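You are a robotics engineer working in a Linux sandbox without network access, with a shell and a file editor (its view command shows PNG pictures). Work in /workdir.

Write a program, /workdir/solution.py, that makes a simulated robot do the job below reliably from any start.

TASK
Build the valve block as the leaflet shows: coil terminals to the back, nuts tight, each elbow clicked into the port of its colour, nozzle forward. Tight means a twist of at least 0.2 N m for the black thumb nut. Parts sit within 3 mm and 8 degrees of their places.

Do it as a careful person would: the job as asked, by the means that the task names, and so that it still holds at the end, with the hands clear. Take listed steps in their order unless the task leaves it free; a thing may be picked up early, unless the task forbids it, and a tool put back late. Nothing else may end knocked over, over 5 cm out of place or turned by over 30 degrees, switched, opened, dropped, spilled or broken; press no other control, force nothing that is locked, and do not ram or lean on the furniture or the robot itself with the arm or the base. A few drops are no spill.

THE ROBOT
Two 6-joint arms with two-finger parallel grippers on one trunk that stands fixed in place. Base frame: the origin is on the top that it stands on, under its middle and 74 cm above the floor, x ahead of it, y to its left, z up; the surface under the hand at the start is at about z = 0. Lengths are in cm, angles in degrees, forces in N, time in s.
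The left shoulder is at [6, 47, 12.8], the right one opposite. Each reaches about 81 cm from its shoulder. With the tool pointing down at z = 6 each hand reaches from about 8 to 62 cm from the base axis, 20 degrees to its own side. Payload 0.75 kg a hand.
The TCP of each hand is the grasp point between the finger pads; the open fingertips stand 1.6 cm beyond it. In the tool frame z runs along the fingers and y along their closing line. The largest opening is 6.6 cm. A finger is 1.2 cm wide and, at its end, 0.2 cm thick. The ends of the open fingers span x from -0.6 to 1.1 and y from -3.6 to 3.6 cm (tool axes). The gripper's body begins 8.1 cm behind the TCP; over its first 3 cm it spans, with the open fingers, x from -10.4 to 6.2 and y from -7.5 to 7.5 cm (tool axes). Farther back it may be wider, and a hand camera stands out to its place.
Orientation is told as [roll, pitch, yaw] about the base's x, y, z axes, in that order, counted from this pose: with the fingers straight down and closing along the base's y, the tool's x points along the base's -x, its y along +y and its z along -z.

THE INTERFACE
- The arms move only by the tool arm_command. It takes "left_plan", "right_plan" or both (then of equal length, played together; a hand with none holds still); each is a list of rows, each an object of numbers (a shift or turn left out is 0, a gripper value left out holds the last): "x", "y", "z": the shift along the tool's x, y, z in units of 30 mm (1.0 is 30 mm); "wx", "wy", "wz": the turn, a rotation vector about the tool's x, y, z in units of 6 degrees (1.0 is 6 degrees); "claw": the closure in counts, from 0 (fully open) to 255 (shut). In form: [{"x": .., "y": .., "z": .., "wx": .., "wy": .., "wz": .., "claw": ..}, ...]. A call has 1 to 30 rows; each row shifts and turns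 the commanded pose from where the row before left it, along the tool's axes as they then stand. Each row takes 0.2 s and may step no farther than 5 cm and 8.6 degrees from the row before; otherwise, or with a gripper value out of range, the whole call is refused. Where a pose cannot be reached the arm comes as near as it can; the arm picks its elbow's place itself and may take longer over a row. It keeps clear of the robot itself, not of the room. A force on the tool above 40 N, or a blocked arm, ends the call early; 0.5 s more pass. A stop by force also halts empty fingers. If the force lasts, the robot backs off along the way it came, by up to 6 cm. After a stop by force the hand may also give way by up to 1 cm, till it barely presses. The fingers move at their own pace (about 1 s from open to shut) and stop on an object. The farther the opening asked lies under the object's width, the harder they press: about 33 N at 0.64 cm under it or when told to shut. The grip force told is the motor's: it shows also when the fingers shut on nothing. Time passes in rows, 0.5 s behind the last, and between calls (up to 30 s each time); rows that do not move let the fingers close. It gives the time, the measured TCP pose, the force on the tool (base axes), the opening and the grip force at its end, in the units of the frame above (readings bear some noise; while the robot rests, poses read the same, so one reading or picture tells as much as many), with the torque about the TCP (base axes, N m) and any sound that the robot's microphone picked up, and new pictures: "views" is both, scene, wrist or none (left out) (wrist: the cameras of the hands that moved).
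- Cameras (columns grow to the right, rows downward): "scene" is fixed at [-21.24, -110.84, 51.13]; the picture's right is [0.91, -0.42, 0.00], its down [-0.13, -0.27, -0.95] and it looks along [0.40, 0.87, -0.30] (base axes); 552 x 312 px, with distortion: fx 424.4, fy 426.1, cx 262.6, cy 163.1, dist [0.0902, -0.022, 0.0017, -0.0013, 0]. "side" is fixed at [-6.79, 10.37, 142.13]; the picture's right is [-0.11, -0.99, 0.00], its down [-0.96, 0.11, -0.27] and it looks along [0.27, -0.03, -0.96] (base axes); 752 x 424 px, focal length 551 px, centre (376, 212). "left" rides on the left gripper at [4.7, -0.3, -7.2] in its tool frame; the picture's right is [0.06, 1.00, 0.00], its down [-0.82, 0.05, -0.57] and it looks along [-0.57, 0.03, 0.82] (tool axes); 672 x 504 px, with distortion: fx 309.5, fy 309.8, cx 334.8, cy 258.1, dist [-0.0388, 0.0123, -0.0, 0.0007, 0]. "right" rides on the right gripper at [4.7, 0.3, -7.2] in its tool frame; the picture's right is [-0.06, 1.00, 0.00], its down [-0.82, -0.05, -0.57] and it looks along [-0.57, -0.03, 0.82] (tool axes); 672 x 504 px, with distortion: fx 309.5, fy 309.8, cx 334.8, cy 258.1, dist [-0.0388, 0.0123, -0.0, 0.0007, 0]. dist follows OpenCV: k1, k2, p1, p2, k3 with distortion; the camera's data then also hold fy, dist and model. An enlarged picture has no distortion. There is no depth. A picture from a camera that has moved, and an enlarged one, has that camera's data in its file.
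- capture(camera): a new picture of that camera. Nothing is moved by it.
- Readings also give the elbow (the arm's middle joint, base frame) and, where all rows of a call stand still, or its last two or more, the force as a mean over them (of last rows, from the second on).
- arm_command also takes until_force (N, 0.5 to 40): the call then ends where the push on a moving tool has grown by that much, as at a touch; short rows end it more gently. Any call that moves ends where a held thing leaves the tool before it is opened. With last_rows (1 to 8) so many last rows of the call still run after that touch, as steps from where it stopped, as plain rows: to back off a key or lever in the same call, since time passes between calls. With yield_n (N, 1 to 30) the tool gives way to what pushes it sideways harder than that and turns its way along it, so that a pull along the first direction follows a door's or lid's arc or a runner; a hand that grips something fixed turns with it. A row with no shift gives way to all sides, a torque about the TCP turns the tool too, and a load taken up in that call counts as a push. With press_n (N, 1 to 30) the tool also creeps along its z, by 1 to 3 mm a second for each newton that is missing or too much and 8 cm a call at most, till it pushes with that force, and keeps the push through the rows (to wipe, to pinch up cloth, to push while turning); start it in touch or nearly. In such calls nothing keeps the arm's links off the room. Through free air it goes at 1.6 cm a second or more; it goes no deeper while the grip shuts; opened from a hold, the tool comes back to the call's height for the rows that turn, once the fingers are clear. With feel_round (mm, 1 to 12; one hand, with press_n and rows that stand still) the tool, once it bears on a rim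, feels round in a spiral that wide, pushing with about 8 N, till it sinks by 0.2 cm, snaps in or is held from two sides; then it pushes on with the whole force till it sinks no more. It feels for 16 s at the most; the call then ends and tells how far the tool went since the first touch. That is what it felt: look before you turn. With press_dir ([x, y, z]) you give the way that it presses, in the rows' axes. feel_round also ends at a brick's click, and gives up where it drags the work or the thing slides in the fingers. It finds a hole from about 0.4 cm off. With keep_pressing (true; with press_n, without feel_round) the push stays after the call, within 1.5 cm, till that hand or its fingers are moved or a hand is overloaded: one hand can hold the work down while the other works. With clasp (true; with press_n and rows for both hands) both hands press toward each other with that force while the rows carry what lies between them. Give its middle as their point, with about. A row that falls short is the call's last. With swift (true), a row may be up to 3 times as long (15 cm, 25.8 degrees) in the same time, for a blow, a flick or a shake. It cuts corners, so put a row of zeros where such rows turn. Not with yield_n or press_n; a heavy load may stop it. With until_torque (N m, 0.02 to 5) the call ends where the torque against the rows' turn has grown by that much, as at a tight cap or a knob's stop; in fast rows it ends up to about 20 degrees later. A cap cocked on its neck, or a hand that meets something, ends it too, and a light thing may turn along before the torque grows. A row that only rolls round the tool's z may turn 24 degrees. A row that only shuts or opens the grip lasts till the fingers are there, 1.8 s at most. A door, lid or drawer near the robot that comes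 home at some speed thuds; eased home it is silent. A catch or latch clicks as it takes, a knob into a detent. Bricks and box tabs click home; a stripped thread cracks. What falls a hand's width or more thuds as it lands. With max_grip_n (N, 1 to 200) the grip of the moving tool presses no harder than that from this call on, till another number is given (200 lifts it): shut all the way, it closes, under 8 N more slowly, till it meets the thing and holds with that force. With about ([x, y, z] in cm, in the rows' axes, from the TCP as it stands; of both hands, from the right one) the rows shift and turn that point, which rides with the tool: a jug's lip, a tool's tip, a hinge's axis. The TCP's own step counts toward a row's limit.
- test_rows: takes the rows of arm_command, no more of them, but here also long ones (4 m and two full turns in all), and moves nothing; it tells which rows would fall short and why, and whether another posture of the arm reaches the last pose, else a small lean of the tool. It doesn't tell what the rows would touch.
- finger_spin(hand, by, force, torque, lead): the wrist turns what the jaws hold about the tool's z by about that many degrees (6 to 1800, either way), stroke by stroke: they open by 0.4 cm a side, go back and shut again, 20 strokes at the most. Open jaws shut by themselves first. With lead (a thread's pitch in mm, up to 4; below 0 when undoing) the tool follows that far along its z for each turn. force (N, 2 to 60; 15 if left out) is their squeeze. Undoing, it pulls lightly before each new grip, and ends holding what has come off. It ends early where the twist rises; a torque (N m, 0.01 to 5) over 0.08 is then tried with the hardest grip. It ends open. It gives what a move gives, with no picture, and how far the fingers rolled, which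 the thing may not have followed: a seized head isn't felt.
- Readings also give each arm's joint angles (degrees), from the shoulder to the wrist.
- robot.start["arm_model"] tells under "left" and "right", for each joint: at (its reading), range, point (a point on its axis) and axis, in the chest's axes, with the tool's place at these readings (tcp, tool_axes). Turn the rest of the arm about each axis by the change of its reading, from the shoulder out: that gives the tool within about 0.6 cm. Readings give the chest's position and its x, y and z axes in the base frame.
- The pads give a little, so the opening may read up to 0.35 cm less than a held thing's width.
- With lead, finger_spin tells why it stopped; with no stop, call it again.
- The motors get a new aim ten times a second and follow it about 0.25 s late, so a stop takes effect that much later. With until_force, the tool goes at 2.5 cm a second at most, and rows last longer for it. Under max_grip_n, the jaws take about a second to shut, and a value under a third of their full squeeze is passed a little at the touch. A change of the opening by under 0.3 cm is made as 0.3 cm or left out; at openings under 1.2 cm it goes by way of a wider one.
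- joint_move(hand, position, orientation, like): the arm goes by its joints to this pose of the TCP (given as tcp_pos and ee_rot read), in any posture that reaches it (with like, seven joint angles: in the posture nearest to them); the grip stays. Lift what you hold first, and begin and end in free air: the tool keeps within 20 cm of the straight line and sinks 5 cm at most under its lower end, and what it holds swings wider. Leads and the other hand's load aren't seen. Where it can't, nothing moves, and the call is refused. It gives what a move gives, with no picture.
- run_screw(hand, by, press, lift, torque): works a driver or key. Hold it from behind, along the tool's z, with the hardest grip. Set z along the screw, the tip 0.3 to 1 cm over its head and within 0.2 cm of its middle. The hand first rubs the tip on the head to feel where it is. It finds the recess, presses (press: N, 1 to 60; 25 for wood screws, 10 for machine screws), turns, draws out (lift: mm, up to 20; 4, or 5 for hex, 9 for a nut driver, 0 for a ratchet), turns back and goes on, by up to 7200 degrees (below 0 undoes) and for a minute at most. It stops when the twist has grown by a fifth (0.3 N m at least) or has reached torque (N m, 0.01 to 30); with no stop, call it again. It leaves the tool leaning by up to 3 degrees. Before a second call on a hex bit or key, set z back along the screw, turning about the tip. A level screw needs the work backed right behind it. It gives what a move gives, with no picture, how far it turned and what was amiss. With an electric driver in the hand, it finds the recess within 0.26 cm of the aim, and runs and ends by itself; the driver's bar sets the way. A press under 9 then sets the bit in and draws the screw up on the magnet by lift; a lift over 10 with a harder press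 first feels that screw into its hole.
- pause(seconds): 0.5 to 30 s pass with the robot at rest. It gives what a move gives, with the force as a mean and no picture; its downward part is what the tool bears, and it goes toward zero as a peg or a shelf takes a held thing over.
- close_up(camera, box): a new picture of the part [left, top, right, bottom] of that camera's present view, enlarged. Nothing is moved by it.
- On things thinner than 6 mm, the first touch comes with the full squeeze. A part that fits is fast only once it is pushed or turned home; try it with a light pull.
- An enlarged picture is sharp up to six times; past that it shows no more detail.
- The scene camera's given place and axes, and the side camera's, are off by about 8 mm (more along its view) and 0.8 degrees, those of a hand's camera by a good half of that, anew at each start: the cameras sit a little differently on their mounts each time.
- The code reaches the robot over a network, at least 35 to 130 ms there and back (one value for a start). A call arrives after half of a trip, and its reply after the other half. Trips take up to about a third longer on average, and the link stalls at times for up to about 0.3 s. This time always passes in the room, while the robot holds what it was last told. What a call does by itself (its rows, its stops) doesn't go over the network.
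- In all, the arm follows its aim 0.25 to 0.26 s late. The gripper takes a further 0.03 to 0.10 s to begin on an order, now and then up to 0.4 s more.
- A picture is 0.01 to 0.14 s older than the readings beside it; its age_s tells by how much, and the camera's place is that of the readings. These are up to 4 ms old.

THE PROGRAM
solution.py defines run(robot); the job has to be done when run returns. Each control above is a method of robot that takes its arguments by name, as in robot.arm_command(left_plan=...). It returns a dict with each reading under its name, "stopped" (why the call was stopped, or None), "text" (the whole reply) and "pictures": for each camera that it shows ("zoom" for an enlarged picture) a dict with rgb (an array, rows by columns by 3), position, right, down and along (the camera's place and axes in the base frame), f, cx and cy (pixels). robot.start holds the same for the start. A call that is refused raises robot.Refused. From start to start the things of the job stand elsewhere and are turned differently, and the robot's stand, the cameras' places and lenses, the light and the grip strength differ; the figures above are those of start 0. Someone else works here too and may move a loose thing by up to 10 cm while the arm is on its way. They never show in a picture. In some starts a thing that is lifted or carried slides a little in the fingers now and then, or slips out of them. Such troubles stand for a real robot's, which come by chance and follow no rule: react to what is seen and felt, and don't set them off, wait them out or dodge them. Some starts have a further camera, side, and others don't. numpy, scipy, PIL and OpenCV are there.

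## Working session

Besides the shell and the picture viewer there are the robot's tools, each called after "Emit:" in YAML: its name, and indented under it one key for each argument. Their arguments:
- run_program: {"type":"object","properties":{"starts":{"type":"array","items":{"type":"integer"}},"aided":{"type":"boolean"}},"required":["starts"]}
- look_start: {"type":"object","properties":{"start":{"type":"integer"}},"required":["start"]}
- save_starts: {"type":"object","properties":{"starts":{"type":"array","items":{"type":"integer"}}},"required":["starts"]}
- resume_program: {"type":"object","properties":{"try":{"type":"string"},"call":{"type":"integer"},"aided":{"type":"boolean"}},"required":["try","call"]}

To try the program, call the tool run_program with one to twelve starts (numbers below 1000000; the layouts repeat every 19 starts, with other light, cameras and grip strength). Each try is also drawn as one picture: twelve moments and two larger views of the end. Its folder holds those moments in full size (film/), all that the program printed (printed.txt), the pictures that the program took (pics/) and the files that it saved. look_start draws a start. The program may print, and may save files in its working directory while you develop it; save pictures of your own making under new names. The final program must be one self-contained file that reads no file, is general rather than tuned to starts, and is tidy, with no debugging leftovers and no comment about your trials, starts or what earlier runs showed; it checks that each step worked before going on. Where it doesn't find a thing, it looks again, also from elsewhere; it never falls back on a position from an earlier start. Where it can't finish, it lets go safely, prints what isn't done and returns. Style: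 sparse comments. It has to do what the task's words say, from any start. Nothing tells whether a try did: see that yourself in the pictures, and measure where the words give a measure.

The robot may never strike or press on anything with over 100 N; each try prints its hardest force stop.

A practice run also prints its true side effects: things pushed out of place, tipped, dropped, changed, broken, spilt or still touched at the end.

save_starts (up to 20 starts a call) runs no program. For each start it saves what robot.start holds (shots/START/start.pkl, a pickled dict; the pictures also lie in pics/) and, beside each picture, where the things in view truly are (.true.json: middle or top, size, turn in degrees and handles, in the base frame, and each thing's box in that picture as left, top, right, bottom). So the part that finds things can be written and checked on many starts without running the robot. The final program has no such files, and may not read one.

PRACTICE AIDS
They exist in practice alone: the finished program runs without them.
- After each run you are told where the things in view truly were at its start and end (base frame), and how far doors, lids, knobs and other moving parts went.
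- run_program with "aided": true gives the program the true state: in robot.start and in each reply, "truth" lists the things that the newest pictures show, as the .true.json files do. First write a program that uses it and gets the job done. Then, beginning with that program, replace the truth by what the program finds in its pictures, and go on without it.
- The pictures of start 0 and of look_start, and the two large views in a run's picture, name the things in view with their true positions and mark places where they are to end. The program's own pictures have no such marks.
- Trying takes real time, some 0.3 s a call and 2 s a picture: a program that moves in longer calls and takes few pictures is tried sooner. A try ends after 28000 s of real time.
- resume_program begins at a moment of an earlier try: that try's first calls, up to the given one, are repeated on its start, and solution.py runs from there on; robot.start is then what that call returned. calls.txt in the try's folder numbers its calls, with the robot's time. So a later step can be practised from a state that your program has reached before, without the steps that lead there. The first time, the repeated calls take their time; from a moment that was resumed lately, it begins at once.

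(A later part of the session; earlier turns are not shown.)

```bash
cd /workdir/dev; cat a_geo.py b_shape.py b2_things.py c_view.py
```

```text
"""Builds the air valve block with the two wrist cameras. Lengths are in cm, angles in degrees."""
import itertools
import re

import cv2
import numpy as np
from scipy.optimize import least_squares, lsq_linear
from scipy.spatial import ConvexHull
from scipy.spatial.transform import Rotation

DOWN = np.diag([-1.0, 1.0, -1.0])


class Trouble(Exception):
    pass


# ---------------------------------------------------------------- geometry

def turn(axis, deg):
    a = np.radians(np.asarray(deg, float))
    i, j = (axis + 1) % 3, (axis + 2) % 3
    R = np.zeros(a.shape + (3, 3))
    R[..., axis, axis] = 1
    R[..., i, i] = R[..., j, j] = np.cos(a)
    R[..., j, i], R[..., i, j] = np.sin(a), -np.sin(a)
    return R


def rx(deg):
    return turn(0, deg)


def ry(deg):
    return turn(1, deg)


def rz(deg):
    return turn(2, deg)


def rot(vec):
    return cv2.Rodrigues(np.radians(np.asarray(vec, float)))[0]


def rotvec(R):
    return np.degrees(Rotation.from_matrix(R).as_rotvec())


def frame(p=(0, 0, 0), R=np.eye(3)):
    p = np.asarray(p, float)
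    T = np.zeros(np.broadcast_shapes(p.shape[:-1], R.shape[:-2]) + (4, 4))
    T[..., :3, :3], T[..., :3, 3], T[..., 3, 3] = R, p, 1
    return T


def inv(T):
    R = np.swapaxes(T[..., :3, :3], -1, -2)
    return frame(-np.einsum('...ij,...j->...i', R, T[..., :3, 3]), R)


def at(T, P):
    return np.asarray(P, float) @ T[:3, :3].T + T[:3, 3]


def twist(d):
    return frame(d[:3], rot(d[3:6]))


def offset(A, B):
    D = inv(A) @ B
    return np.r_[D[:3, 3], rotvec(D[:3, :3])]


def drift(A, B, point):
    """How far a point that rides with the pose shifts in x and y, and how far the pose turns about the upright."""
    return np.r_[(at(B, point) - at(A, point))[:2], rotvec(B[:3, :3] @ A[:3, :3].T)[2]]


def raised(T, dz):
    return frame((0, 0, dz)) @ T


def heading(v):
    return np.degrees(np.arctan2(v[..., 1], v[..., 0]))


def wrap(deg):
    return (deg + 180) % 360 - 180


def norm(v):
    return np.linalg.norm(v, axis=-1)


def tool(p, yaw=0.0, pitch=0.0, roll=0.0):
    return frame(p, rz(yaw) @ ry(pitch) @ rx(roll) @ DOWN)


def between(A, B, t):
    return frame(A[:3, 3] + t * (B[:3, 3] - A[:3, 3]), A[:3, :3] @ rot(t * offset(A, B)[3:]))


class Chain:
    """Waist, shoulder, elbow and a three-axis wrist."""

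    def __init__(self, model, chest):
        pts = np.array(model['point']) + chest
        self.shoulder = pts[1]
        upper = pts[3] - pts[1]
        self.links = norm(upper), norm(pts[5] - pts[3]), norm(model['tcp'] + np.array(chest) - pts[5])
        self.crook = np.degrees(np.arctan2(norm(upper[:2]), upper[2])) - model['at'][1]
        self.limits = np.array(model['range'])[[0, 1, 3, 4, 5, 6]]

    def points(self, q):
        base = rz(q[..., 0])
        fore = base @ ry(q[..., 1] + q[..., 2])
        elbow = self.shoulder + self.links[0] * (base @ ry(q[..., 1] + self.crook))[..., 2]
        return elbow, elbow + self.links[1] * fore[..., 2], fore @ rz(q[..., 3]) @ ry(q[..., 4]) @ rz(q[..., 5])

    def fk(self, q):
        _, wrist, R = self.points(np.asarray(q, float))
        return frame(wrist + self.links[2] * R[..., 2], R)

    def ik(self, T):
        """Joint angles, and by how much the wrist lies inside the arm's reach."""
        a, b, c = self.links
        w = T[..., :3, 3] - c * T[..., :3, 2] - self.shoulder
        d = np.minimum(norm(w), a + b - 1e-6)
        bend = np.degrees(np.arccos(np.clip((d * d - a * a - b * b) / (2 * a * b), -1, 1)))
        upper = np.degrees(np.arctan2(norm(w[..., :2]), w[..., 2])
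                           - np.arccos(np.clip((d * d + a * a - b * b) / (2 * a * d), -1, 1)))
        W = np.swapaxes(rz(heading(w)) @ ry(upper + bend), -1, -2) @ T[..., :3, :3]
        wrist = np.degrees([np.arctan2(W[..., 1, 2], W[..., 0, 2]), np.arccos(np.clip(W[..., 2, 2], -1, 1)),
                            np.arctan2(W[..., 2, 1], -W[..., 2, 0])])
        return np.stack([heading(w), upper - self.crook, bend + self.crook, *wrist], -1), a + b - norm(w)


# ---------------------------------------------------------------- shapes

# How the logarithm of the colour changes on crossing an edge inward.
INK = {name: np.array(v) / max(norm(np.array(v, float)), 1) for name, v in dict(
    any=(0, 0, 0), dark=(-1, -1, -1), light=(1, 1, 1), grey=(2, -1, 0), orange=(1, 0, -1),
    red=(2, -1, -1), yellow=(1, 1, -2), green=(-1, 2, -1), blue=(-1, -1, 2)).items()}


class Solid:
    """A convex body."""

    def __init__(self, points, ink='any'):
        hull = ConvexHull(points)
        self.points, self.ink = hull.points[hull.vertices], ink
        self.planes = np.unique(hull.equations.round(4), axis=0)

    def hides(self, eye, P, grow, far=1):
        gap = -(self.planes[:, :3] @ eye + self.planes[:, 3] - grow)
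        rate = (P - eye) @ self.planes[:, :3].T
        t = gap / np.where(np.abs(rate) < 1e-9, 1e-9, rate)
        return np.where(rate < 0, t, 0).max(1) < np.where(rate >= 0, t, far).min(1).clip(max=far)

    def outline(self, eye):
        rays = self.points - eye
        ahead, across, _ = np.linalg.svd(rays.mean(0)[None])[2]
        flat = np.c_[rays @ across, rays @ np.cross(across, ahead)] / (rays @ ahead)[:, None]
        flat[:, 0] *= np.sign(ahead @ rays[0])
        return self.points[cv2.convexHull((flat * 500).astype(np.float32), returnPoints=False)[:, 0]]


def loop(centre, radius, n=32):
    return centre + np.reshape(radius, (-1, 1)) * rz(np.arange(n) * 360 / n)[..., 0]


def oblong(x, y, z, cut=0.0):
    corners = [(x[1], y[1] - cut), (x[1] - cut, y[1]), (x[0] + cut, y[1]), (x[0], y[1] - cut),
               (x[0], y[0] + cut), (x[0] + cut, y[0]), (x[1] - cut, y[0]), (x[1], y[0] + cut)]
    return np.c_[corners, np.full(8, z)][::1 if cut else 2]


def lathe(profile, ink='any', T=np.eye(4)):
    return Solid(at(T, np.vstack([loop((0, 0, z), r, 24) for r, z in profile])), ink)


def box(x, y, z, ink='any', cut=0.0, bevel=0.0):
    inner = np.add(x, (bevel, -bevel)), np.add(y, (bevel, -bevel))
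    return Solid(np.vstack([oblong(*inner, h, max(cut - bevel, 0)) for h in z]
                           + [oblong(x, y, h, cut) for h in (z[0] + bevel, z[1] - bevel)]), ink)


def along(polygon, step):
    """Points and directions along a closed polygon."""
    side = np.roll(polygon, -1, 0) - polygon
    length = norm(side)
    ends = np.cumsum(length)
    s = np.arange(step / 2, ends[-1], step)
    i = np.searchsorted(ends, s)
    direction = side[i] / length[i, None]
    return polygon[i] + (s - ends[i] + length[i])[:, None] * direction, direction


class Shape:
    """Convex solids, and marks: polygons that run anticlockwise round the normal of their face."""

    def __init__(self, solids, marks=(), step=0.12):
        self.solids, self.marks, self.step = solids, marks, step

    def edges(self, eye):
        """Points of the outlines and marks that are seen from the eye, their directions and inks."""
        lines = [(solid.outline(eye), solid.ink, solid) for solid in self.solids]
        lines += [(P, ink, None) for P, ink in self.marks if np.cross(P[1] - P[0], P[2] - P[1]) @ (eye - P[0]) > 0]
        out = []
        for polygon, ink, own in lines:
            P, D = along(polygon, self.step)
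            seen = np.ones(len(P), bool)
            for solid in self.solids:
                if solid is not own:
                    seen &= ~solid.hides(eye, P, -0.02, 9 if own and solid.ink == ink else 1)
            out.append(np.c_[P, D, np.tile(INK[ink], (len(P), 1))][seen])
        return np.hsplit(np.vstack(out), 3)


# ---------------------------------------------------------------- the things on the bench

TOP, PORT_X, TUBE_X, ROW, STUDS = 3.0, -2.45, 0.856, (6, 2, -2, -6), (9.6, -9.6)
NUT_START, NUT_OPEN = 7.4, 4.4
NUT_GRIP = 7.95  # pads at this height hold the knob all the way down the thread
COLOURS = 'red', 'yellow', 'green', 'blue'
TIP, WIDE = 1.6, 6.62  # the fingertips' place along the tool, and their widest opening
PAD, BACK = np.array([0.3, 0, TIP - 0.5]), frame((0, 0, -3))


def block_shape(ports):
    solids = [lathe([(0.736, 0), (0.736, 2.64), (0.68, 2.7)], 'yellow', frame((TUBE_X, y, TOP))) for y in ROW]
    for y in STUDS:
        solids += [lathe(profile, 'any', frame((TUBE_X, y, 0)))
                   for profile in ([(0.7, TOP), (0.7, 5.8)], [(0.3, 5.8), (0.3, 8.3), (0.22, 8.4)])]
    marks = [(loop((PORT_X, y, TOP), r), ink) for y, colour in zip(ROW, ports)
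             for r, ink in ((1.041, colour), (0.565, 'any'))]
    return Shape(solids, marks, 0.2)


BLOCK_BULK = [box((-5.1, 4), (-13.8, 13.8), (0, 1)), box((-4.8, 3.8), (-12.3, 12.3), (0, 1.9)),
              box((-3.9, 3.2), (-11.7, 11.7), (0, TOP)), box((3, 5.4), (-0.7, 0.7), (0, 2.3))]
RACK_BULK = [box((-1.55, 1.55), (-8.25, 8.25), (0, 1.8)), box((-1.5, 1.5), (-9.9, 9.9), (0, 0.9))]
TENT = [box((z / 2.8 - 0.9, 18.9 - z / 2.8), (-21.2, 21.2), (0, z + 1.5)) for z in np.arange(0, 26, 1.5)]
MAST = [lathe([(r, 0), (r, z)], T=frame((x, 0, 0)))
        for x, r, z in ((0, 4.9, 7.5), (0, 3.3, 12), (-0.7, 2.2, 18), (-3.2, 2.2, 27), (-7.5, 3.5, 60))]
FEET = [lathe([(r, 0), (r, z)]) for r, z in ((11.5, 2), (8, 10), (5.5, 25))] + [box((-21, -5), (-7, 7), (0, 7))]
POSTS = [box((27, 60), y, (0, 70)) for y in ((54, 90), (-90, -54))]
HOLES = np.array([(0, y, 1.9) for y in (6.6, 2.2, -2.2, -6.6)])


class Grasp:
    """The hand's pose on a part. Some can only drag it; some are not square to its sides and only serve to shift it."""

    def __init__(self, kind, hand, width, cost, lifts=True, square=True):
        self.kind, self.hand, self.width, self.cost, self.lifts, self.square = kind, hand, width, cost, lifts, square

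    @property
    def hold(self):
        return inv(self.hand)


class Look:
    """How a part shows in colour when it lies in one of some rests; the last patch is the one to search for."""

    def __init__(self, patches, rests=((rz(0), 0),), turns=range(0, 360, 15), below=0.0):
        self.patches, self.turns = patches, turns
        self.points = np.vstack([P for P, _ in patches])
        middle = (self.points.min(0) + self.points.max(0)) / 2
        self.radius, self.spread = norm(self.points - middle).max(), np.ptp(patches[-1][0], axis=0).max() / 4
        poses = [frame(R=R) @ frame(-middle) for R, _ in rests]
        self.rests = [(raised(T, -at(T, self.points)[:, 2].min()), odd) for T, (_, odd) in zip(poses, rests)]
        self.height = at(self.rests[0][0], self.points)[:, 2].max() - below


class Kind:
    """A part's shape, its usual and its fallen look, and where it can be pinched."""

    def __init__(self, name, count, shape, looks, pinches=(), folds=1, white=None):
        self.name, self.count, self.shape, self.looks, self.white = name, count, shape, looks, white
        self.points, self.radius = looks[0].points, looks[0].radius
        self.middle = (self.points.min(0) + self.points.max(0)) / 2
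        self.twins = frame(R=rz(np.arange(folds) * 360 / folds))
        self.grasps = [Grasp(self, frame(centre, R @ ry(tilt) @ rz(flip)) @ frame(-pad), *rest)
                       for centre, R, pad, *rest in pinches
                       for tilt in (175, 185, *range(0, 360, 10)) for flip in (0, 180)]

    def whiteness(self, view, pose):
        return 0 if self.white is None else view.read(view.rgb, at(pose, self.white)).min(1).mean() / 255


def plunger_kind():
    body = lathe([(0.5, 0.45), (0.5, 2.68), (0.435, 2.75)])
    tip, top = lathe([(0.34, 0), (0.5, 0.2), (0.5, 0.45)], 'dark'), loop((0, 0, 2.75), 0.435)
    upright = Look([(np.vstack([tip.points, body.points]), ''), (top, 'grey light')], turns=[0])
    lying = Look([(tip.points, 'dark'), (body.points, ''), (body.points * (0.6, 0.6, 1), 'grey light')], [(ry(90), 0.1)], below=0.1)
    return Kind('plunger', 4, Shape([body, tip], [(top, 'any'), (loop((0, 0, 2.68), 0.5), 'grey')], 0.05), [upright, lying],
                [((0, 0, 2.15), rz(0), PAD, 1, 0), ((0, 0, 2.15), rz(0), PAD + (0, 0, 0.3), 1, 2)], folds=24)


def coil_kind():
    flanges = [box((-1.4, 1.4), (-1.4, 1.4), z, 'dark', 0.14, 0.05) for z in ((0, 0.2), (2.6, 2.8))]
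    body = box((-1.28, 1.28), (-1.28, 1.28), (0.2, 2.6), 'orange', 0.22)
    terminal = box((1.3, 1.9), (-0.8, 0.8), (1.7, 2.7), 'light')
    marks = [(P * (1, s, s) + (0, 0, 1.4), ink) for s in (1, -1)
             for P, ink in ((loop((0, 0, 1.4), 0.795), 'dark'), (oblong((-1.35, 1.35), (-1.35, 1.35), 1.4, 0.1), 'light'))]
    label = oblong((0.94, 1.84), (-0.75, 0.75), 1.29) @ ry(-90).T
    patches = [(body.points, 'orange red wood dark grey'), (terminal.points, 'light wood yellow')]
    patches += [(flange.points, 'dark grey orange red') for flange in flanges]
    sides = [(flange.points, 'dark grey') for flange in flanges]
    sides += [patches[1], (label, 'light grey wood'), (body.points, 'orange red')]
    lying = Look(sides, [(R, 0.03) for R in (rx(90), rx(-90), ry(-90), ry(73.6))], below=0.3)
    return Kind('coil', 4, Shape(flanges + [body, terminal], marks + [(label, 'light')]), [Look(patches), lying],
                [((0, 0, 2.3), rz(0), PAD, 2.8, 0), ((0.25, 0, 2.2), rz(90), PAD, 3.3, 4)],
                white=oblong((1.55, 1.75), (-0.5, 0.5), 2.7, 0.05))


def bar_kind():
    body = box((-1.1, 1.1), (-10.8, 10.8), (0, 0.9), 'any', 0.25, 0.04)
    top = oblong((-1.06, 1.06), (-10.76, 10.76), 0.9, 0.25)
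    marks = [(loop((0, y, 0.9), 0.355 if y in STUDS else 0.5), 'dark') for y in STUDS + ROW]
    look = Look([(body.points, ''), (top, 'light grey dark')], turns=range(0, 180, 3))
    return Kind('bar', 1, Shape([body], marks + [(top, 'grey')], 0.15), [look],
                [((0, y, 0.65), rz(90), PAD, 2.2, abs(y) / 3, abs(y) < 4) for y in (0, 3, -3, 6, -6, 9, -9)], folds=2)


def nut_kind():
    rim = loop((0, 0, 1.5), 1.385 - 0.13 * np.abs(np.sin(np.arange(96) * np.pi / 12)) ** 1.4, 96)
    knob, hub = Solid(np.vstack([rim, rim - (0, 0, 1.03)]), 'dark'), loop((0, 0, 0), 0.7)
    look = Look([(np.vstack([knob.points, hub]), ''), (rim, 'dark grey')], turns=(0, 15, 30))
    return Kind('nut', 2, Shape([knob], [(rim, 'grey'), (loop((0, 0, 1.5), 0.355), 'dark')], 0.08), [look],
                [((0, 0, 1.1), rz(22.5), PAD * (0, 0, 1), 2.6, 0)], folds=8)


def elbow_kind(colour):
    nozzle = frame((0, 0, 1.1), ry(-90))
    solids = [box((-0.8, 0.8), (-0.8, 0.8), (0, 1.9), colour, 0.25, 0.25), lathe([(0.29, -1.4), (0.4, -1.25), (0.4, 0.1)], colour)]
    solids += [lathe(profile, colour, nozzle) for profile in (
        [(0.32, 0.7), (0.32, 1.4)], [(0.41, 1.3), (0.32, 1.8)], [(0.41, 1.8), (0.275, 2.4)])]
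    look = Look([(solid.points, colour) for solid in solids[::-1]],
                [(rx(90), 0), (rx(-90), 0), (ry(90), 0.08), (rx(180), 0.12)], below=0.3)
    return Kind(colour + ' elbow', 1, Shape(solids, step=0.08), [look], [
        ((0, 0, 1), rz(0), PAD, 1.6, 0), ((-0.8, 0, 1.1), rz(90), PAD, 3.2, 0.5), ((0, 0, 0.25), rx(90), PAD, 3.3, 1)])


def rack_shape(pitch, bore, top):
    holes = [(loop((0, k * pitch, top), bore), 'dark') for k in (-1.5, -0.5, 0.5, 1.5)]
    return Shape([], holes + [(oblong((-1.52, 1.52), (-1.5 * pitch - 1.68, 1.5 * pitch + 1.68), top), 'any')])


PLUNGER, COIL, BAR, NUT = plunger_kind(), coil_kind(), bar_kind(), nut_kind()
ELBOW_RACK, PLUNGER_RACK = rack_shape(4.4, 0.43, 1.8), rack_shape(4.2, 0.56, 1.4)
RACK = Kind('rack', 2, ELBOW_RACK, [Look([(RACK_BULK[0].points, ''), (ELBOW_RACK.marks[-1][0], 'wood')], turns=range(0, 180, 5))])
ELBOWS = {colour: elbow_kind(colour) for colour in COLOURS}


def fingers(opening):
    return [Solid(np.vstack([oblong((-0.2, 0.82), (0, 0.16), TIP), oblong((-1.83, 1.74), (0.445, 2.2), -3.05)])
                  * (1, s, 1) + (0, s * opening / 2, 0), 'dark') for s in (1, -1)]


def finger_roots(opening):
    return [Solid(np.vstack([oblong((-1.9, 1.8), (0.4, 2.3), -3), oblong((-2.6, 2.6), (0.5, 5.5), -4.2),
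                             oblong((-2.6, 3.4), (0.5, 5.5), -7)]) * (1, s, 1) + (0, s * opening / 2, 0))
            for s in (1, -1)]


def hand_points(opening):
    """Points on the fingers, and on the rest of the hand."""
    half = opening / 2
    tips = [(x, s * (half + y), TIP - d) for s in (1, -1) for d in (0, 0.5, 1, 1.7, 2.6, 3.6, 4.6)
            for x in np.linspace(-0.22 - 0.35 * d, 0.8 + 0.2 * d, 3) for y in (0.1 * d, 0.16 + 0.42 * d)]
    body = [(x, s * (half + y), -5) for s in (1, -1) for x in (-2.4, 0.4, 3.3) for y in (0.5, 2.2, 4)]
    body += [(x, y, -8.1) for x in (-2.2, 2.2) for y in np.linspace(-7.5, 7.5, 9)]
    body += [(x, y, z) for y in (-2.4, -0.8, 0.8, 2.4) for x, z in (
        (4, -7.3), (5.5, -7.3), (6.3, -8.4), (-5, -10), (-8, -9.8), (-10.6, -9.4), (-11.4, -12.3))]
    return np.array(tips), np.vstack([body] + [loop((0, 0, z), 4.5, 10) for z in (-13, -18, -23)])


# ---------------------------------------------------------------- pictures

# Colours as logarithms of red and of blue over green, once the mat's has been brought to its own.
PALETTE = [('mat', -0.57, -0.25), ('mat', -0.76, -0.29), ('mat', -0.38, -0.16), ('dark', 0, 0), ('dark', -0.08, 0.05),
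           ('wood', 0.14, -0.3), ('red', 0.55, -0.05), ('red', 1, -0.1), ('orange', 0.6, -0.75), ('orange', 0.95, -0.7),
           ('yellow', 0.2, -1.35), ('yellow', 0.1, -0.9), ('green', -0.85, -0.48), ('green', -0.58, -0.48),
           ('blue', -0.5, 0.45)]
LABELS = 'unseen', 'mat', 'dark', 'grey', 'light', 'wood', 'orange', *COLOURS


def colour_table():
    grid = np.stack(np.meshgrid(*[np.arange(-2, 2, 0.025)] * 2, indexing='ij'), -1)
    nearest = np.argmin([norm(grid - entry[1:]) for entry in PALETTE], 0)
    return np.array([LABELS.index(entry[0]) for entry in PALETTE], np.uint8)[nearest]


COLOUR_TABLE = colour_table()
EXACT = cv2.INTER_NEAREST | cv2.WARP_INVERSE_MAP


def among(labels, names):
    return np.isin(np.arange(len(LABELS)), [LABELS.index(name) for name in names.split()])[labels]


class View:
    """An undistorted picture, with the camera's pose and the solids that stand in its way."""

    def __init__(self, picture):
        rgb, self.f, self.centre = picture['rgb'], picture['f'], np.array([picture['cx'], picture['cy']])
        if 'dist' in picture:
            lens = [np.array([[self.f, 0, picture['cx']], [0, fy, picture['cy']], [0, 0, 1]])
                    for fy in (picture['fy'], self.f)]
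            rgb = cv2.undistort(rgb, lens[0], np.array(picture['dist']), None, lens[1])
        self.rgb = cv2.GaussianBlur(rgb.astype(np.float32), (0, 0), 0.7)
        self.size, self.raw = np.array(rgb.shape[1::-1]), rgb
        self.pose = camera_pose(picture)
        self.screens = []
        logs = np.log(self.rgb + 6)
        self.chroma = logs[..., ::2] - logs[..., 1:2]

    @property
    def eye(self):
        return self.pose[:3, 3]

    def pixels(self, P):
        P = at(inv(self.pose), P)
        return P[..., :2] / np.maximum(P[..., 2:], 1e-3) * self.f + self.centre

    def on_plane(self, uv, z):
        uv = (np.asarray(uv, float) - self.centre) / self.f
        ray = np.concatenate([uv, np.ones_like(uv[..., :1])], -1) @ self.pose[:3, :3].T
        return self.eye + ray * ((z - self.eye[2]) / np.minimum(ray[..., 2:], -1e-3))

    def read(self, image, P):
        u, v = np.moveaxis(np.clip(self.pixels(P) + 0.5, 0, self.size - 1).astype(int), -1, 0)
        return image[v, u]

    def shows(self, P, border=3):
        uv = self.pixels(P)
        seen = ((uv > border) & (uv < self.size - 1 - border)).all(-1)
        for T, solid in self.screens:
            seen[seen] = ~solid.hides(at(inv(T), self.eye), at(inv(T), P[seen]), 0.03)
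        return seen

    def ignore(self, P):
        """Leaves out what lies in line with these points."""
        self.screens.append((np.eye(4), Solid(np.vstack([self.eye + k * (P - self.eye) for k in (0.1, 0.2)]))))

    def label(self, screens=()):
        """Names the colour of each pixel; hidden ones and those seen at a glancing angle stay unseen."""
        chroma, green = self.chroma[::4, ::4], self.rgb[::4, ::4, 1]
        mat = (chroma[..., 0] < -0.3) & (np.abs(chroma[..., 1] + 0.24) < 0.2) & (green > 40)
        cast, light = (np.median(chroma[mat], 0) - PALETTE[0][1:], np.median(green[mat])) if mat.any() else (0, 130)
        i = np.clip((self.chroma - cast + 2) * 40 + 0.5, 0, 159).astype(int)
        self.labels = COLOUR_TABLE[i[..., 0], i[..., 1]]
        self.labels += among(self.labels, 'dark') * np.uint8(np.digitize(self.rgb[..., 1] / light, (0.68, 0.9)))
        u, v = np.meshgrid(*[(np.arange(n, dtype=np.float32) - c) / self.f for n, c in zip(self.size, self.centre)])
        up = self.pose[2]
        self.labels[(u * up[0] + v * up[1] + up[2] > -0.4 * np.sqrt(u * u + v * v + 1)) | ~self.rgb.any(2)] = 0
        self.labels[self.silhouette(self.screens + list(screens))] = 0

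    def silhouette(self, solids):
        mask = np.zeros(self.labels.shape, np.uint8)
        for T, solid in solids:
            P = at(inv(self.pose) @ T, solid.points)
            front, back = P[P[:, 2] > 0.5], P[P[:, 2] <= 0.5, None]
            if len(front):
                cuts = front + (back - front) * (front[:, 2:] - 0.5) / (front - back)[..., 2:]
                P = np.vstack([front, cuts.reshape(-1, 3)])
                cv2.fillConvexPoly(mask, cv2.convexHull(np.int32(P[:, :2] / P[:, 2:] * self.f + self.centre)), 1)
        return cv2.dilate(mask, np.ones((5, 5))) > 0

    def homography(self, corner, cell):
        """From a level grid, with x down the rows and y along them, to the picture."""
        lens = np.array([[self.f, 0, self.centre[0]], [0, self.f, self.centre[1]], [0, 0, 1]])
        return lens @ inv(self.pose)[:3] @ np.array([[0, cell, corner[0]], [cell, 0, corner[1]], [0, 0, corner[2]], [0, 0, 1]])

    def flat(self, corner, cell, size):
        return cv2.warpPerspective(self.labels, self.homography(corner, cell), size[::-1], flags=EXACT)

    def find_edges(self, P, D, ink, reach):
        """For points on an edge: the best step in colour across it, within so many pixels."""
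        uv = self.pixels(P)
        t = self.pixels(P + 0.01 * D) - uv
        t /= norm(t)[:, None] + 1e-12
        n = t[:, ::-1] * (-1, 1)
        s = np.arange(-int(reach) - 2, int(reach) + 2.1, 0.5)
        line = (uv[:, None] + s[:, None] * n[:, None]).astype(np.float32)
        colour = sum(cv2.remap(self.rgb, line + np.float32(k * t[:, None]), None, cv2.INTER_LINEAR,
                               borderMode=cv2.BORDER_REPLICATE) for k in (-1, 0, 1)) / 3
        step, s = norm(colour[:, 3:-1] - colour[:, 1:-3]), s[3:-3]
        change = np.log((colour[:, :-6] + 15) / (colour[:, 6:] + 15))
        match = np.where(ink.any(1)[:, None], np.einsum('nsc,nc->ns', change, ink), norm(change))
        match *= (step[:, 1:-1] >= step[:, :-2]) & (step[:, 1:-1] >= step[:, 2:])
        i, k = np.argmax(match.clip(max=0.6) * np.exp(-(s / reach) ** 2), 1), np.arange(len(P))
        a, b, c = step[k, i], step[k, i + 1], step[k, i + 2]
        shift = s[i] + 0.25 * np.clip((a - c) / (a - 2 * b + c - 1e-9), -1, 1)
        return uv + shift[:, None] * n, n, np.clip((match[k, i] - 0.03) / 0.12, 0, 1)


def camera_pose(picture):
    axes = np.c_[picture['right'], picture['down'], picture['along']]
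    return frame(picture['position'], Rotation.from_matrix(axes).as_matrix())


class Fit:
    """A shape's pose drawn onto the edges in pictures. It may move about the pivot by about `spread`.

    A small thing's size in the picture says little about its distance, so a seventh number takes that up."""

    def __init__(self, views, shape, pose, spread, reach, pivot=None):
        pivot = frame(pose[:3, 3]) if pivot is None else pivot
        self.pose, self.score, self.count, self.info, self.moved = pose, 0.0, 0, np.zeros((7, 7)), np.zeros(7)
        points = at(pose, shape.edges(at(inv(pose), views[0].eye))[0])
        if len(points) < 6:
            return
        self.ray = points.mean(0) - views[0].eye
        spread = np.r_[spread, 0.025 / norm(np.cross(points - points.mean(0), self.ray / norm(self.ray))).mean()]
        local, prior, d = inv(pivot) @ pose, np.diag(1 / np.square(spread)), np.zeros(7)
        for share in (1, 1, 0.7, 0.5, 0.3, 0.2, 0.1, 0):
            matches = []
            for view in views:
                T = frame(d[6] * self.ray) @ self.pose
                P, D, ink = shape.edges(at(inv(T), view.eye))
                seen = view.shows(at(T, P))
                if seen.sum() > 5:
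                    P, D = P[seen], D[seen] @ T[:3, :3].T
                    scale = view.f / norm(at(T, P.mean(0)) - view.eye)
                    span = max(2.0, 0.04 * scale, share * reach * scale)
                    blur = max(0.8, 0.022 * scale)
                    matches.append((view, P, span, *view.find_edges(at(T, P), D, ink[seen], span)))
            if not matches:
                return
            for _ in range(3):
                J, error, weight, span = np.hsplit(np.vstack([self.rows(pivot, d, *m) for m in matches]), (7, 8, 9))
                trust = weight / (1 + (error / (0.25 * span)) ** 2) * (2 / span) ** 0.5
                self.info = J.T @ (J * trust)
                A = np.linalg.cholesky(self.info + prior)
                b = np.linalg.solve(A, self.info @ d - (J.T @ (trust * error))[:, 0])
                d = lsq_linear(A.T, b, np.outer((-2.5, 2.5), spread), 'bvls').x
                self.pose = pivot @ twist(d) @ local
        self.count, self.score, self.moved = len(error), np.mean(weight / (1 + (error / blur) ** 4)), d

    def rows(self, pivot, d, view, P, span, found, normal, weight):
        X = at(self.pose, P)
        uv = view.pixels(X + d[6] * self.ray)
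        slope = np.c_[normal * view.f, -((uv - view.centre) * normal).sum(1)] / at(inv(view.pose), X)[:, 2:]
        slope = slope @ view.pose[:3, :3].T
        shift = slope @ pivot[:3, :3]
        spin = np.radians(np.cross(at(inv(pivot), X) - d[:3], shift))
        return np.c_[shift, spin, slope @ self.ray, ((uv - found) * normal).sum(1), weight, np.full(len(P), span)]


def weighting(info, floor):
    """The matrix that scales a pose's misfit by how sure the fit was; it is never surer than `floor`."""
    return np.linalg.cholesky(np.linalg.inv(np.linalg.inv(info + 1e-3 * np.eye(6)) + np.diag(np.square(floor)))).T


def plugged(view, mouth):
    """Whether a plunger's even grey top fills the mouth of a brass tube."""
    disc = loop(mouth, np.linspace(0.05, 0.3, 4).repeat(8))
    green, chroma = view.read(view.rgb, disc)[:, 1], view.read(view.chroma, disc)
    return view.shows(disc).mean() > 0.9 and norm(chroma).mean() < 0.4 and green.std() < 0.25 * green.mean()


def find_rings(view):
    """The colours and centres of what looks like the ring round a port."""
    vivid = (norm(view.chroma) > 0.3) & (view.rgb.max(2) > 50)
    _, _, stats, centres = cv2.connectedComponentsWithStats(vivid.astype(np.uint8))
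    rings = []
    for p in view.on_plane(centres[stats[:, 4] > 40], TOP):
        band, rim = loop(p, 0.8), loop(p, 1.35)
        if view.shows(band).all() and view.read(vivid, band).mean() > 0.8 and view.read(vivid, rim).mean() < 0.2:
            hue = heading(np.median(view.read(view.chroma, band), 0))
            rings.append((COLOURS[np.argmin(np.abs(wrap(hue - np.array([-5, -80, -155, 125]))))], p))
    return rings
```

```bash
cd /workdir/dev; cat c2_find.py d_arm.py d2_ground.py
```

```text
# ---------------------------------------------------------------- finding things

CORNER, CELL, SIZE = np.array([-15.0, -65.0]), 0.2, (475, 650)
GRID = CORNER + CELL * np.moveaxis(np.indices(SIZE), 0, -1)


def share(views, names, z):
    """For each cell of the bench: which share of the pictures shows these colours at this height."""
    flats = np.array([view.flat((*CORNER, z), CELL, SIZE) for view in views])
    return (among(flats, names).sum(0) / ((flats > 0).sum(0) + 0.2)).astype(np.float32)


def peaks(image, least, apart):
    n = 2 * int(apart / CELL) + 1
    cells = np.argwhere((image >= cv2.dilate(image, np.ones((n, n)))) & (image > least))
    kept = []
    for cell in sorted(cells, key=lambda cell: -image[tuple(cell)]):
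        if all(norm(cell - other) * CELL > apart for other in kept):
            kept.append(cell)
    return [CORNER + CELL * cell for cell in kept]


def find_tent(bare, block):
    """The middle of the leaflet's front edge: where the bare mat ends behind the block."""
    stencil = np.pad(np.full((40, 210), -1, np.float32), ((8, 0), (8, 8)), constant_values=2)
    options = []
    for yaw in np.arange(-21, 21.1, 1.5):
        T = block @ frame(R=rz(yaw)) @ frame((5, -50, 0))
        warp = np.c_[T[1::-1, 1::-1], (T[1::-1, 3] - CORNER[::-1]) / CELL]
        turned = cv2.warpAffine(bare.astype(np.float32), warp, (500, 130), flags=cv2.WARP_INVERSE_MAP, borderValue=0.5)
        _, score, _, (j, i) = cv2.minMaxLoc(cv2.matchTemplate(turned, stencil, cv2.TM_CCORR))
        options.append((score, T @ frame(((i + 8) * CELL, (j + 113) * CELL, 0))))
    return max(options, key=lambda option: option[0])[1]


def nearest(views, point, count=3):
    seeing = [view for view in views if view.shows(point[None])[0]]
    return sorted(seeing, key=lambda view: norm(view.eye - point) ** 2 / view.eye[2])[:count]


def match(look, spot, views, rests, roam):
    """The poses near a spot, best first, in which the part's colours fit the pictures."""
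    centre, cell = np.r_[spot, at(rests[0][0], look.points)[:, 2].max() - 0.4], np.clip(look.radius / 18, 0.08, 0.22)
    half, slide = int((look.radius + 0.7) / cell), int(roam / cell)
    paints = sorted({names for _, names in look.patches})
    sheets = []
    for view in nearest(views, centre, None):
        labels = view.flat(centre - np.array([1, 1, 0]) * (half + slide) * cell, cell, (2 * (half + slide) + 1,) * 2)
        if labels[half + slide, half + slide] and len(sheets) < 3:
            layers = [among(labels, names) for names in paints + [look.patches[-1][1]]]
            sheets.append((view.eye, np.float32(layers + [labels > 0])))
    found = []
    for (rest, odd), yaw in itertools.product(rests, look.turns) if sheets else ():
        T = frame((*spot, 0), rz(yaw)) @ rest
        patches = [at(T, P) for P, _ in look.patches]
        total = weight = 0
        for eye, layers in sheets:
            canvas = np.zeros((2 * half + 1,) * 2, np.uint8)
            for i in np.argsort([-norm(P.mean(0) - eye) for P in patches]):
                P = eye + (patches[i] - eye) * (centre[2] - eye[2]) / (patches[i][:, 2:] - eye[2])
                rim = cv2.convexHull(np.int32(((P - centre)[:, 1::-1] / cell + half) * 16))
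                cv2.fillConvexPoly(canvas, rim, paints.index(look.patches[i][1]) + 1, shift=4)
            outside = cv2.distanceTransform(np.uint8(canvas == 0), cv2.DIST_L2, 3) * cell
            masks = [(canvas == i + 1) * bool(names) for i, names in enumerate(paints)]
            masks += [(outside > 0.15) & (outside < 0.8), np.any(masks, 0)]
            *hits, stray, seen = (cv2.matchTemplate(layer, np.float32(mask), cv2.TM_CCORR) for layer, mask in zip(layers, masks))
            part = seen / (masks[-1].sum() + 1)
            overlap = part * sum(hits) / (0.6 * seen + 0.4 * masks[-1].sum() + 2 * stray + 1)
            total += overlap + 2 * cv2.dilate(overlap, np.ones((5, 5)))
            weight += part + 2 * cv2.dilate(part, np.ones((5, 5)))
        _, score, _, (j, i) = cv2.minMaxLoc(total / (weight + 0.03))
        found.append((score - odd, frame(((i - slide) * cell, (j - slide) * cell, 0)) @ T))
    return sorted(found, key=lambda pair: -pair[0])


# ---------------------------------------------------------------- the arms

class Arm:
    """One arm. Its pose is the true one: the readings corrected by what its camera has seen."""

    WAIST = -75.5, 63  # farther round, the arm would meet its own foot
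    SLACK = np.array([0.3, 0.55, 0.4, 0.2, 0.25, 0.35])
    STIFFNESS = np.array([5, 5, 3, 1, 1, 1])  # N m a degree
    DOUBT = np.array([1, 0.4, 0.4, 2.5, 2.5, 2.5, 0.2, 0.2, 0.35, 0.35, 0.5, 0.5, 0.5, 0.5, 1.5, 0.4, 0.2, 0.1, 0.1, 0.2])

    def __init__(self, robot, side, clicked):
        self.robot, self.side, self.sign = robot, side, 1 if side == 'left' else -1
        self.chain = Chain(robot.start['arm_model'][side], robot.start['chest position'])
        self.limits = self.chain.limits + (5.0, -5.0)
        self.limits[0] = sorted(np.multiply(self.WAIST, self.sign))
        self.errors, self.lag = np.zeros(20), np.zeros(6)
        self.sightings, self.trail, self.load, self.tip = [], [], None, np.eye(4)
        self.clicked, self.part = clicked, None
        self.take(robot.start)
        picture = robot.start['pictures'][side]
        self.told_mount = inv(self.chain.fk(self.q)) @ camera_pose(picture)
        self.focal, self.size = picture['f'], np.array(picture['rgb'].shape[1::-1])

    def take(self, reply):
        R = Rotation.from_euler('xyz', reply[self.side + '_ee_rot'], degrees=True).as_matrix() @ DOWN
        self.q = self.chain.ik(frame(reply[self.side + '_tcp_pos'], R))[0]
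        self.opening, self.reply = reply[self.side + '_opening'], reply
        self.force, self.torque = np.array(reply[self.side + '_force']), reply[self.side + '_moment'][2]
        for sound in re.findall(r'\b(snap|click|pop)\b', reply['text']) if self.part in ELBOWS.values() else ():
            (self.clicked.discard if sound == 'pop' else self.clicked.add)(self.part)

    def bias(self, q):
        elbow, wrist, _ = self.chain.points(q)
        out = rz(q[..., 0])[..., 0]
        levers = [((wrist - p) * out).sum(-1)[..., None] / 30 for p in (self.chain.shoulder, elbow)]
        return self.errors[:6] + sum(k * lever * u for k, lever, u in zip(self.errors[6:8], levers, np.eye(6)[1:]))

    @property
    def stand(self):
        return frame(self.chain.shoulder) @ twist(self.errors[14:]) @ frame(-self.chain.shoulder)

    @property
    def mount(self):
        return inv(self.tip) @ self.told_mount @ twist(self.errors[8:14])

    @property
    def pose(self):
        return self.locate(self.q)

    def locate(self, q):
        return self.stand @ self.chain.fk(q + self.bias(q)) @ self.tip

    def joints(self, T):
        q, margin = self.chain.ik(inv(self.stand) @ T @ inv(self.tip))
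        return q - self.bias(q), margin

    def strain(self, T):
        """What it costs the arm to take these poses; infinite where it can't."""
        q, margin = self.joints(T)
        room = np.minimum(q - self.limits[:, 0], self.limits[:, 1] - q).min(-1)
        cost = np.maximum(2.5 - margin, 0) + np.maximum(5 - room, 0) / 8 + np.maximum(35 - q[..., 4], 0) / 10
        cost += np.maximum(22 - norm((self.chain.points(q)[1] - self.chain.shoulder)[..., :2]), 0) / 2
        return np.where((margin > 0.5) & (room > 0) & (q[..., 4] > 15), cost + np.abs(q[..., 5]) / 200, np.inf)

    def calibrate(self, block, free):
        """Fits the joints' and the mount's errors, and the block's place if it is free, to the sightings."""
        home = self.chain.ik(tool(self.chain.shoulder + (35, 0, -5)))[0]  # here the tip is where it is read

        def misfit(x):
            self.errors = x[:20]
            place = block @ twist([x[20], x[21], 0, 0, 0, x[22]])
            cameras = self.locate(np.array([s[0] for s in self.sightings])) @ self.mount
            rows = np.ravel([w @ offset(place, C @ seen) for C, (_, seen, w) in zip(cameras, self.sightings)])
            return np.r_[rows / (1 + (rows / 3) ** 2) ** 0.3, x[:20] / self.DOUBT, x[20:] * (0.2 if free else 1e3),
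                         (self.locate(home) - self.chain.fk(home))[:3, 3] / 0.3]

        x = least_squares(misfit, np.r_[self.errors, 0, 0, 0], x_scale='jac', max_nfev=30).x
        misfit(x)
        return block @ twist([x[20], x[21], 0, 0, 0, x[22]])

    def sight_fingers(self, views):
        for view in views:
            view.pose, view.screens = self.mount, []
        fit = Fit(views, Shape(fingers(views[0].opening)), np.eye(4), [0.4] * 6, 0.6)
        if fit.score > 0.5:
            self.tip = self.tip @ frame(fit.pose[:3, 3])
        for view in views:
            self.register(view)

    def look(self, point=None, zoom=1.0):
        """A picture from the hand's camera, enlarged round a point if one is given."""
        if zoom <= 1:
            picture = self.robot.capture(camera=self.side)['pictures'][self.side]
        else:
            p, half = at(inv(self.pose @ self.mount), point), self.size / 2 / zoom
            middle = np.clip(p[:2] / p[2] * self.focal + self.size / 2, half, self.size - half)
            window = np.r_[middle - half, middle + half].round(1).tolist()
            picture = self.robot.close_up(camera=self.side, box=window)['pictures']['zoom']
        view = View(picture)
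        self.q = view.q = self.chain.ik(view.pose @ inv(self.told_mount))[0]
        view.arm, view.opening = self, self.opening
        return self.register(view)

    def register(self, view):
        view.hand = self.locate(view.q)
        view.pose = view.hand @ self.mount
        view.screens = [(view.hand, solid) for solid in fingers(view.opening) + finger_roots(view.opening)]
        return view

    def rows(self, path):
        poses = self.chain.fk(np.vstack([self.q + self.lag, path]))
        return [dict(zip(('x', 'y', 'z', 'wx', 'wy', 'wz'), (offset(A, B) / [3, 3, 3, 6, 6, 6]).tolist()))
                for A, B in zip(poses, poses[1:])]

    def play(self, path, opening=None, pressing=False, **options):
        """Runs through joint angles, a row each. The motors' aim stays beyond a touch only while pressing."""
        for i in range(0, len(path), 30):
            part = path[i:i + 30]
            rows = self.rows(part)
            if opening is not None:
                rows[0]['claw'] = float(np.clip(255 * (1 - opening / WIDE), 0, 255))
            self.take(self.robot.arm_command(**{self.side + '_plan': rows}, **options))
            self.behind = part[-1] - self.q
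            stopped = self.reply['stopped']
            self.lag = self.behind if pressing and not stopped else np.clip(self.behind, -self.SLACK, self.SLACK)
            if stopped:
                self.lag = np.zeros(6)
                return False
        return True

    def grip(self, opening):
        self.take(self.robot.arm_command(**{self.side + '_plan': [{'claw': 255 * max(1 - opening / WIDE, 0.0)}]}))

    @property
    def holding(self):
        squeezing = self.reply[self.side + '_grip_force'] > 5
        return self.load is not None and self.opening > 0.6 * self.load.width and squeezing

    def check_grip(self):
        if not self.holding:
            raise Trouble('the %s slipped out of the fingers' % self.load.kind.name)

    def release(self, ground):
        """Opens as wide as the neighbours allow, and backs off."""
        poses = np.array([self.pose, self.pose @ BACK])
        self.grip(min(self.load.width + np.array([0.4, 0.7, 1, 1.4]), key=lambda w: ground.cramp(poses, w).max() - w))
        self.load = None
        self.move(self.pose @ BACK)

    def roll(self, angle, step, **options):
        """Turns the hand about its own axis; false if that was stopped."""
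        n = int(abs(angle) / step) + 1
        self.take(self.robot.arm_command(**{self.side + '_plan': [{'wz': float(angle / n / 6)}] * n}, **options))
        self.lag[5] = np.sign(angle) * self.SLACK[5]
        if self.reply['stopped']:
            self.lag = np.zeros(6)
        return not self.reply['stopped']

    def wrist_step(self, point, shift):
        """The turns of the wrist joints, which have the least friction, that shift a point in x, y and yaw."""
        J = np.array([drift(self.pose, T, point) for T in self.locate(self.q + 0.01 * np.eye(6)[3:])]) / 0.01
        return np.r_[0, 0, 0, np.linalg.solve(J @ J.T + 0.003 * np.eye(3), J @ shift)]

    @property
    def levers(self):
        """How far the tool shifts for a degree of each joint."""
        return (self.chain.fk(self.q + 0.01 * np.eye(6)) - self.chain.fk(self.q))[:, :3, 3] / 0.01

    @property
    def give(self):
        """How far the aim has to go down for a newton more."""
        return 0.3 * np.sum(self.levers[:, 2] ** 2 / self.STIFFNESS)

    def push(self, force):
        """Sets the motors' aim so that the tool presses down with this force, and hardly sideways."""
        d = np.degrees(self.levers / 100) @ ((self.force - (0, 0, force)) * (0.5, 0.5, 0.9)) / self.STIFFNESS
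        return self.play(self.q + self.lag + np.linspace(0, 1, 4)[1:, None] * d, pressing=True)

    def nudge(self, goal, point, down):
        """Lowers the aim and steers a point of the tool over its place."""
        d = self.joints(raised(self.pose, -down))[0] - self.q + self.wrist_step(point, 0.7 * drift(self.pose, goal, point))
        if abs(d[5]) > 0.05 and np.sign(d[5]) * self.lag[5] < 0.2:
            self.lag[5] += 0.3 * np.sign(d[5])
        return self.play(self.q + self.lag + np.linspace(0, 1, 4)[1:, None] * d, pressing=True)

    def stir(self, point, radius, yaw):
        """Rubs a point of the tool round in a spiral, out and back, and rocks the tool about the upright."""
        t = np.linspace(0, 1, 25)[1:]
        shifts = np.sin(np.pi * t)[:, None] * np.c_[radius * rz(1080 * t)[:, :2, 0], yaw * np.sin(8 * np.pi * t)]
        return self.play(self.q + self.lag + [self.wrist_step(point, shift) for shift in shifts], pressing=True)

    def timed(self, path, speed=1.0):
        """The joint angles of a path at even times, starting and ending gently."""
        poses = self.chain.fk(path)
        steps = [offset(A, B) for A, B in zip(poses, poses[1:])]
        rows = np.r_[0, np.cumsum([max(norm(d[:3]) / 4, norm(d[3:]) / 7.5, 1e-6) for d in steps])]
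        t = np.linspace(0, 1, int(1.6 * rows[-1] / speed) + 3)[1:]
        return np.stack([np.interp((3 - 2 * t) * t * t * rows[-1], rows, q) for q in path.T], 1)

    def straight(self, A, B):
        return self.joints(np.array([between(A, B, t) for t in np.linspace(0, 1, 7)]))[0]

    def follow(self, legs, speed=1.0, **options):
        path = np.vstack([self.timed(leg, speed) for leg in legs] + [legs[-1][-1]])
        drive = np.clip(np.diff(np.vstack([self.q, path]), axis=0) * 1e3, -1, 1)
        for i in range(1, len(drive)):
            drive[i] += drive[i - 1] * (1 - np.abs(drive[i]))
        return self.play(path + drive * self.SLACK, **options)

    def move(self, goal, speed=0.6, **options):
        return self.follow([self.straight(self.pose, goal)], speed, **options)

    def within_reach(self, T):
        inward = np.r_[self.chain.shoulder[:2] - T[:2, 3], 0]
        options = frame(np.arange(30)[:, None] * inward / norm(inward)) @ T
        return options[np.argmax(self.joints(options)[1] > 0.7)] if self.joints(T)[1] < 0.4 else T

    def route(self, goal, ground, opening, then=()):
        """A way up, across and down, as low as the ground allows; None if the robot itself is in the way."""
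        wide, load = max(self.opening, opening or 0), self.load and at(self.load.hold, self.load.kind.points)
        for height in np.arange(min(self.pose[2, 3], goal[2, 3]), 36, 1.5):
            up, over = (self.within_reach(raised(T, max(height - T[2, 3], 0))) for T in (self.pose, goal))
            across = np.linspace(self.joints(up)[0], self.joints(over)[0], 50)
            if ground.free(self.locate(across), wide, load).all():
                legs = [self.straight(self.pose, up), across, self.straight(over, goal)]
                path = np.vstack([across[::7], legs[2][-1]] + [self.joints(T)[0] for T in then])
                if 'would fall short:' not in self.robot.test_rows(**{self.side + '_plan': self.rows(path)})['text']:
                    return [leg for leg in legs if np.ptp(leg, axis=0).max() > 0.3] or [across]
                return None

    def travel(self, goal, ground, opening=None, then=()):
        """Goes to a pose, if it can, and if it can go on from there to the poses in `then`."""
        for _ in range(2):
            legs = self.route(goal, ground, opening, then)
            if legs is None:
                return False
            if not self.follow(legs, opening=opening):
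                break
            miss = offset(self.pose, goal)
            if norm(miss[:3]) < 1.5 and norm(miss[3:]) < 5:
                return True
        raise Trouble('the %s arm did not get to its pose' % self.side)

    def settle(self, goal, across=0.06, up=0.15, turned=0.7, tries=6, point=(0, 0, 0)):
        """Brings a point of the tool to its place with the fewest joints, each driven past its friction."""
        scale = np.array([across, across, up, turned, turned, turned])
        tip = frame(point)

        def error(T):
            return np.r_[(goal @ tip - T @ tip)[:3, 3], rotvec(goal[:3, :3] @ T[:3, :3].T)] / scale

        for _ in range(tries):
            now = error(self.pose)
            if norm(now[:2]) < 1 and np.abs(now[2:]).max() < 1 or norm(self.force) > 12:
                return
            J = np.array([now - error(T) for T in self.locate(self.q + 0.01 * np.eye(6))]).T / 0.01
            choices = []
            for used in np.array(list(itertools.product((1, 0), repeat=6))[:-1]):
                d = np.linalg.lstsq(J * used, now, rcond=None)[0] * used
                choices.append((np.sum((J @ d - now) ** 2) + 0.01 * np.sum((J * used) ** 2), d))
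            d = min(choices, key=lambda choice: choice[0])[1]
            d /= max(np.abs(d).sum() / 4, 1)
            self.play(np.tile(self.q + np.where(d != 0, d + np.sign(d) * self.SLACK, 0.6 * self.lag), (2, 1)))


class Ground:
    """How high things stand over the bench, on grids that widen them by a tight, a fair and a roomy margin."""

    CELL, CORNER, SIZE, MARGINS = 0.125, np.array([-25, -75]), (880, 1200), (0.05, 0.45, 1.2)

    def __init__(self, obstacles, floor=0.0):
        self.maps = [np.full(self.SIZE, floor, np.float32) for _ in self.MARGINS]
        for outline, top in sorted(obstacles, key=lambda obstacle: obstacle[1]):
            rim = [self.cells(outline)[:, ::-1].astype(np.int32)]
            for heights, margin in zip(self.maps, self.MARGINS):
                cv2.fillPoly(heights, rim, max(float(top), floor))
                cv2.polylines(heights, rim, True, max(float(top), floor), int(2 * margin / self.CELL) + 1)

    @classmethod
    def cells(cls, P):
        return np.clip((P[..., :2] - cls.CORNER) / cls.CELL + 0.5, 0, np.array(cls.SIZE) - 1).astype(int)

    def height(self, level, P):
        i = self.cells(P)
        return self.maps[level][i[..., 0], i[..., 1]]

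    def gap(self, level, poses, P):
        """The least height of the points over the ground, in each of the poses."""
        P = P @ np.swapaxes(poses[:, :3, :3], 1, 2) + poses[:, None, :3, 3]
        return (P[..., 2] - self.height(level, P)).min(1)

    def free(self, poses, opening, load=None):
        """In which poses the hand has the room that it needs on its way."""
        points = np.vstack(hand_points(opening) + (() if load is None else (load,)))
        return self.gap(2, poses, points) > 0.8

    def cramp(self, poses, opening):
        """What it costs the hand to work in these poses; infinite where it would touch something."""
        tips, body = hand_points(opening)
        tight, fair, roomy = (self.gap(level, poses, tips) for level in range(3))
        near, far = (self.gap(level, poses, body) for level in (1, 2))
        cost = np.clip(0.25 - tight, 0, 1) * 4 + 1.5 * (fair < -0.1) + 0.5 * (roomy < -0.1) + np.clip(2 - far, 0, 2)
        return np.where((tight > -0.05) & (near > 0.5), cost, np.inf)


def outlines(T, solids):
    placed = [at(T, solid.points) for solid in solids]
    return [(cv2.convexHull(np.float32(P[:, :2]))[:, 0], P[:, 2].max()) for P in placed]
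```

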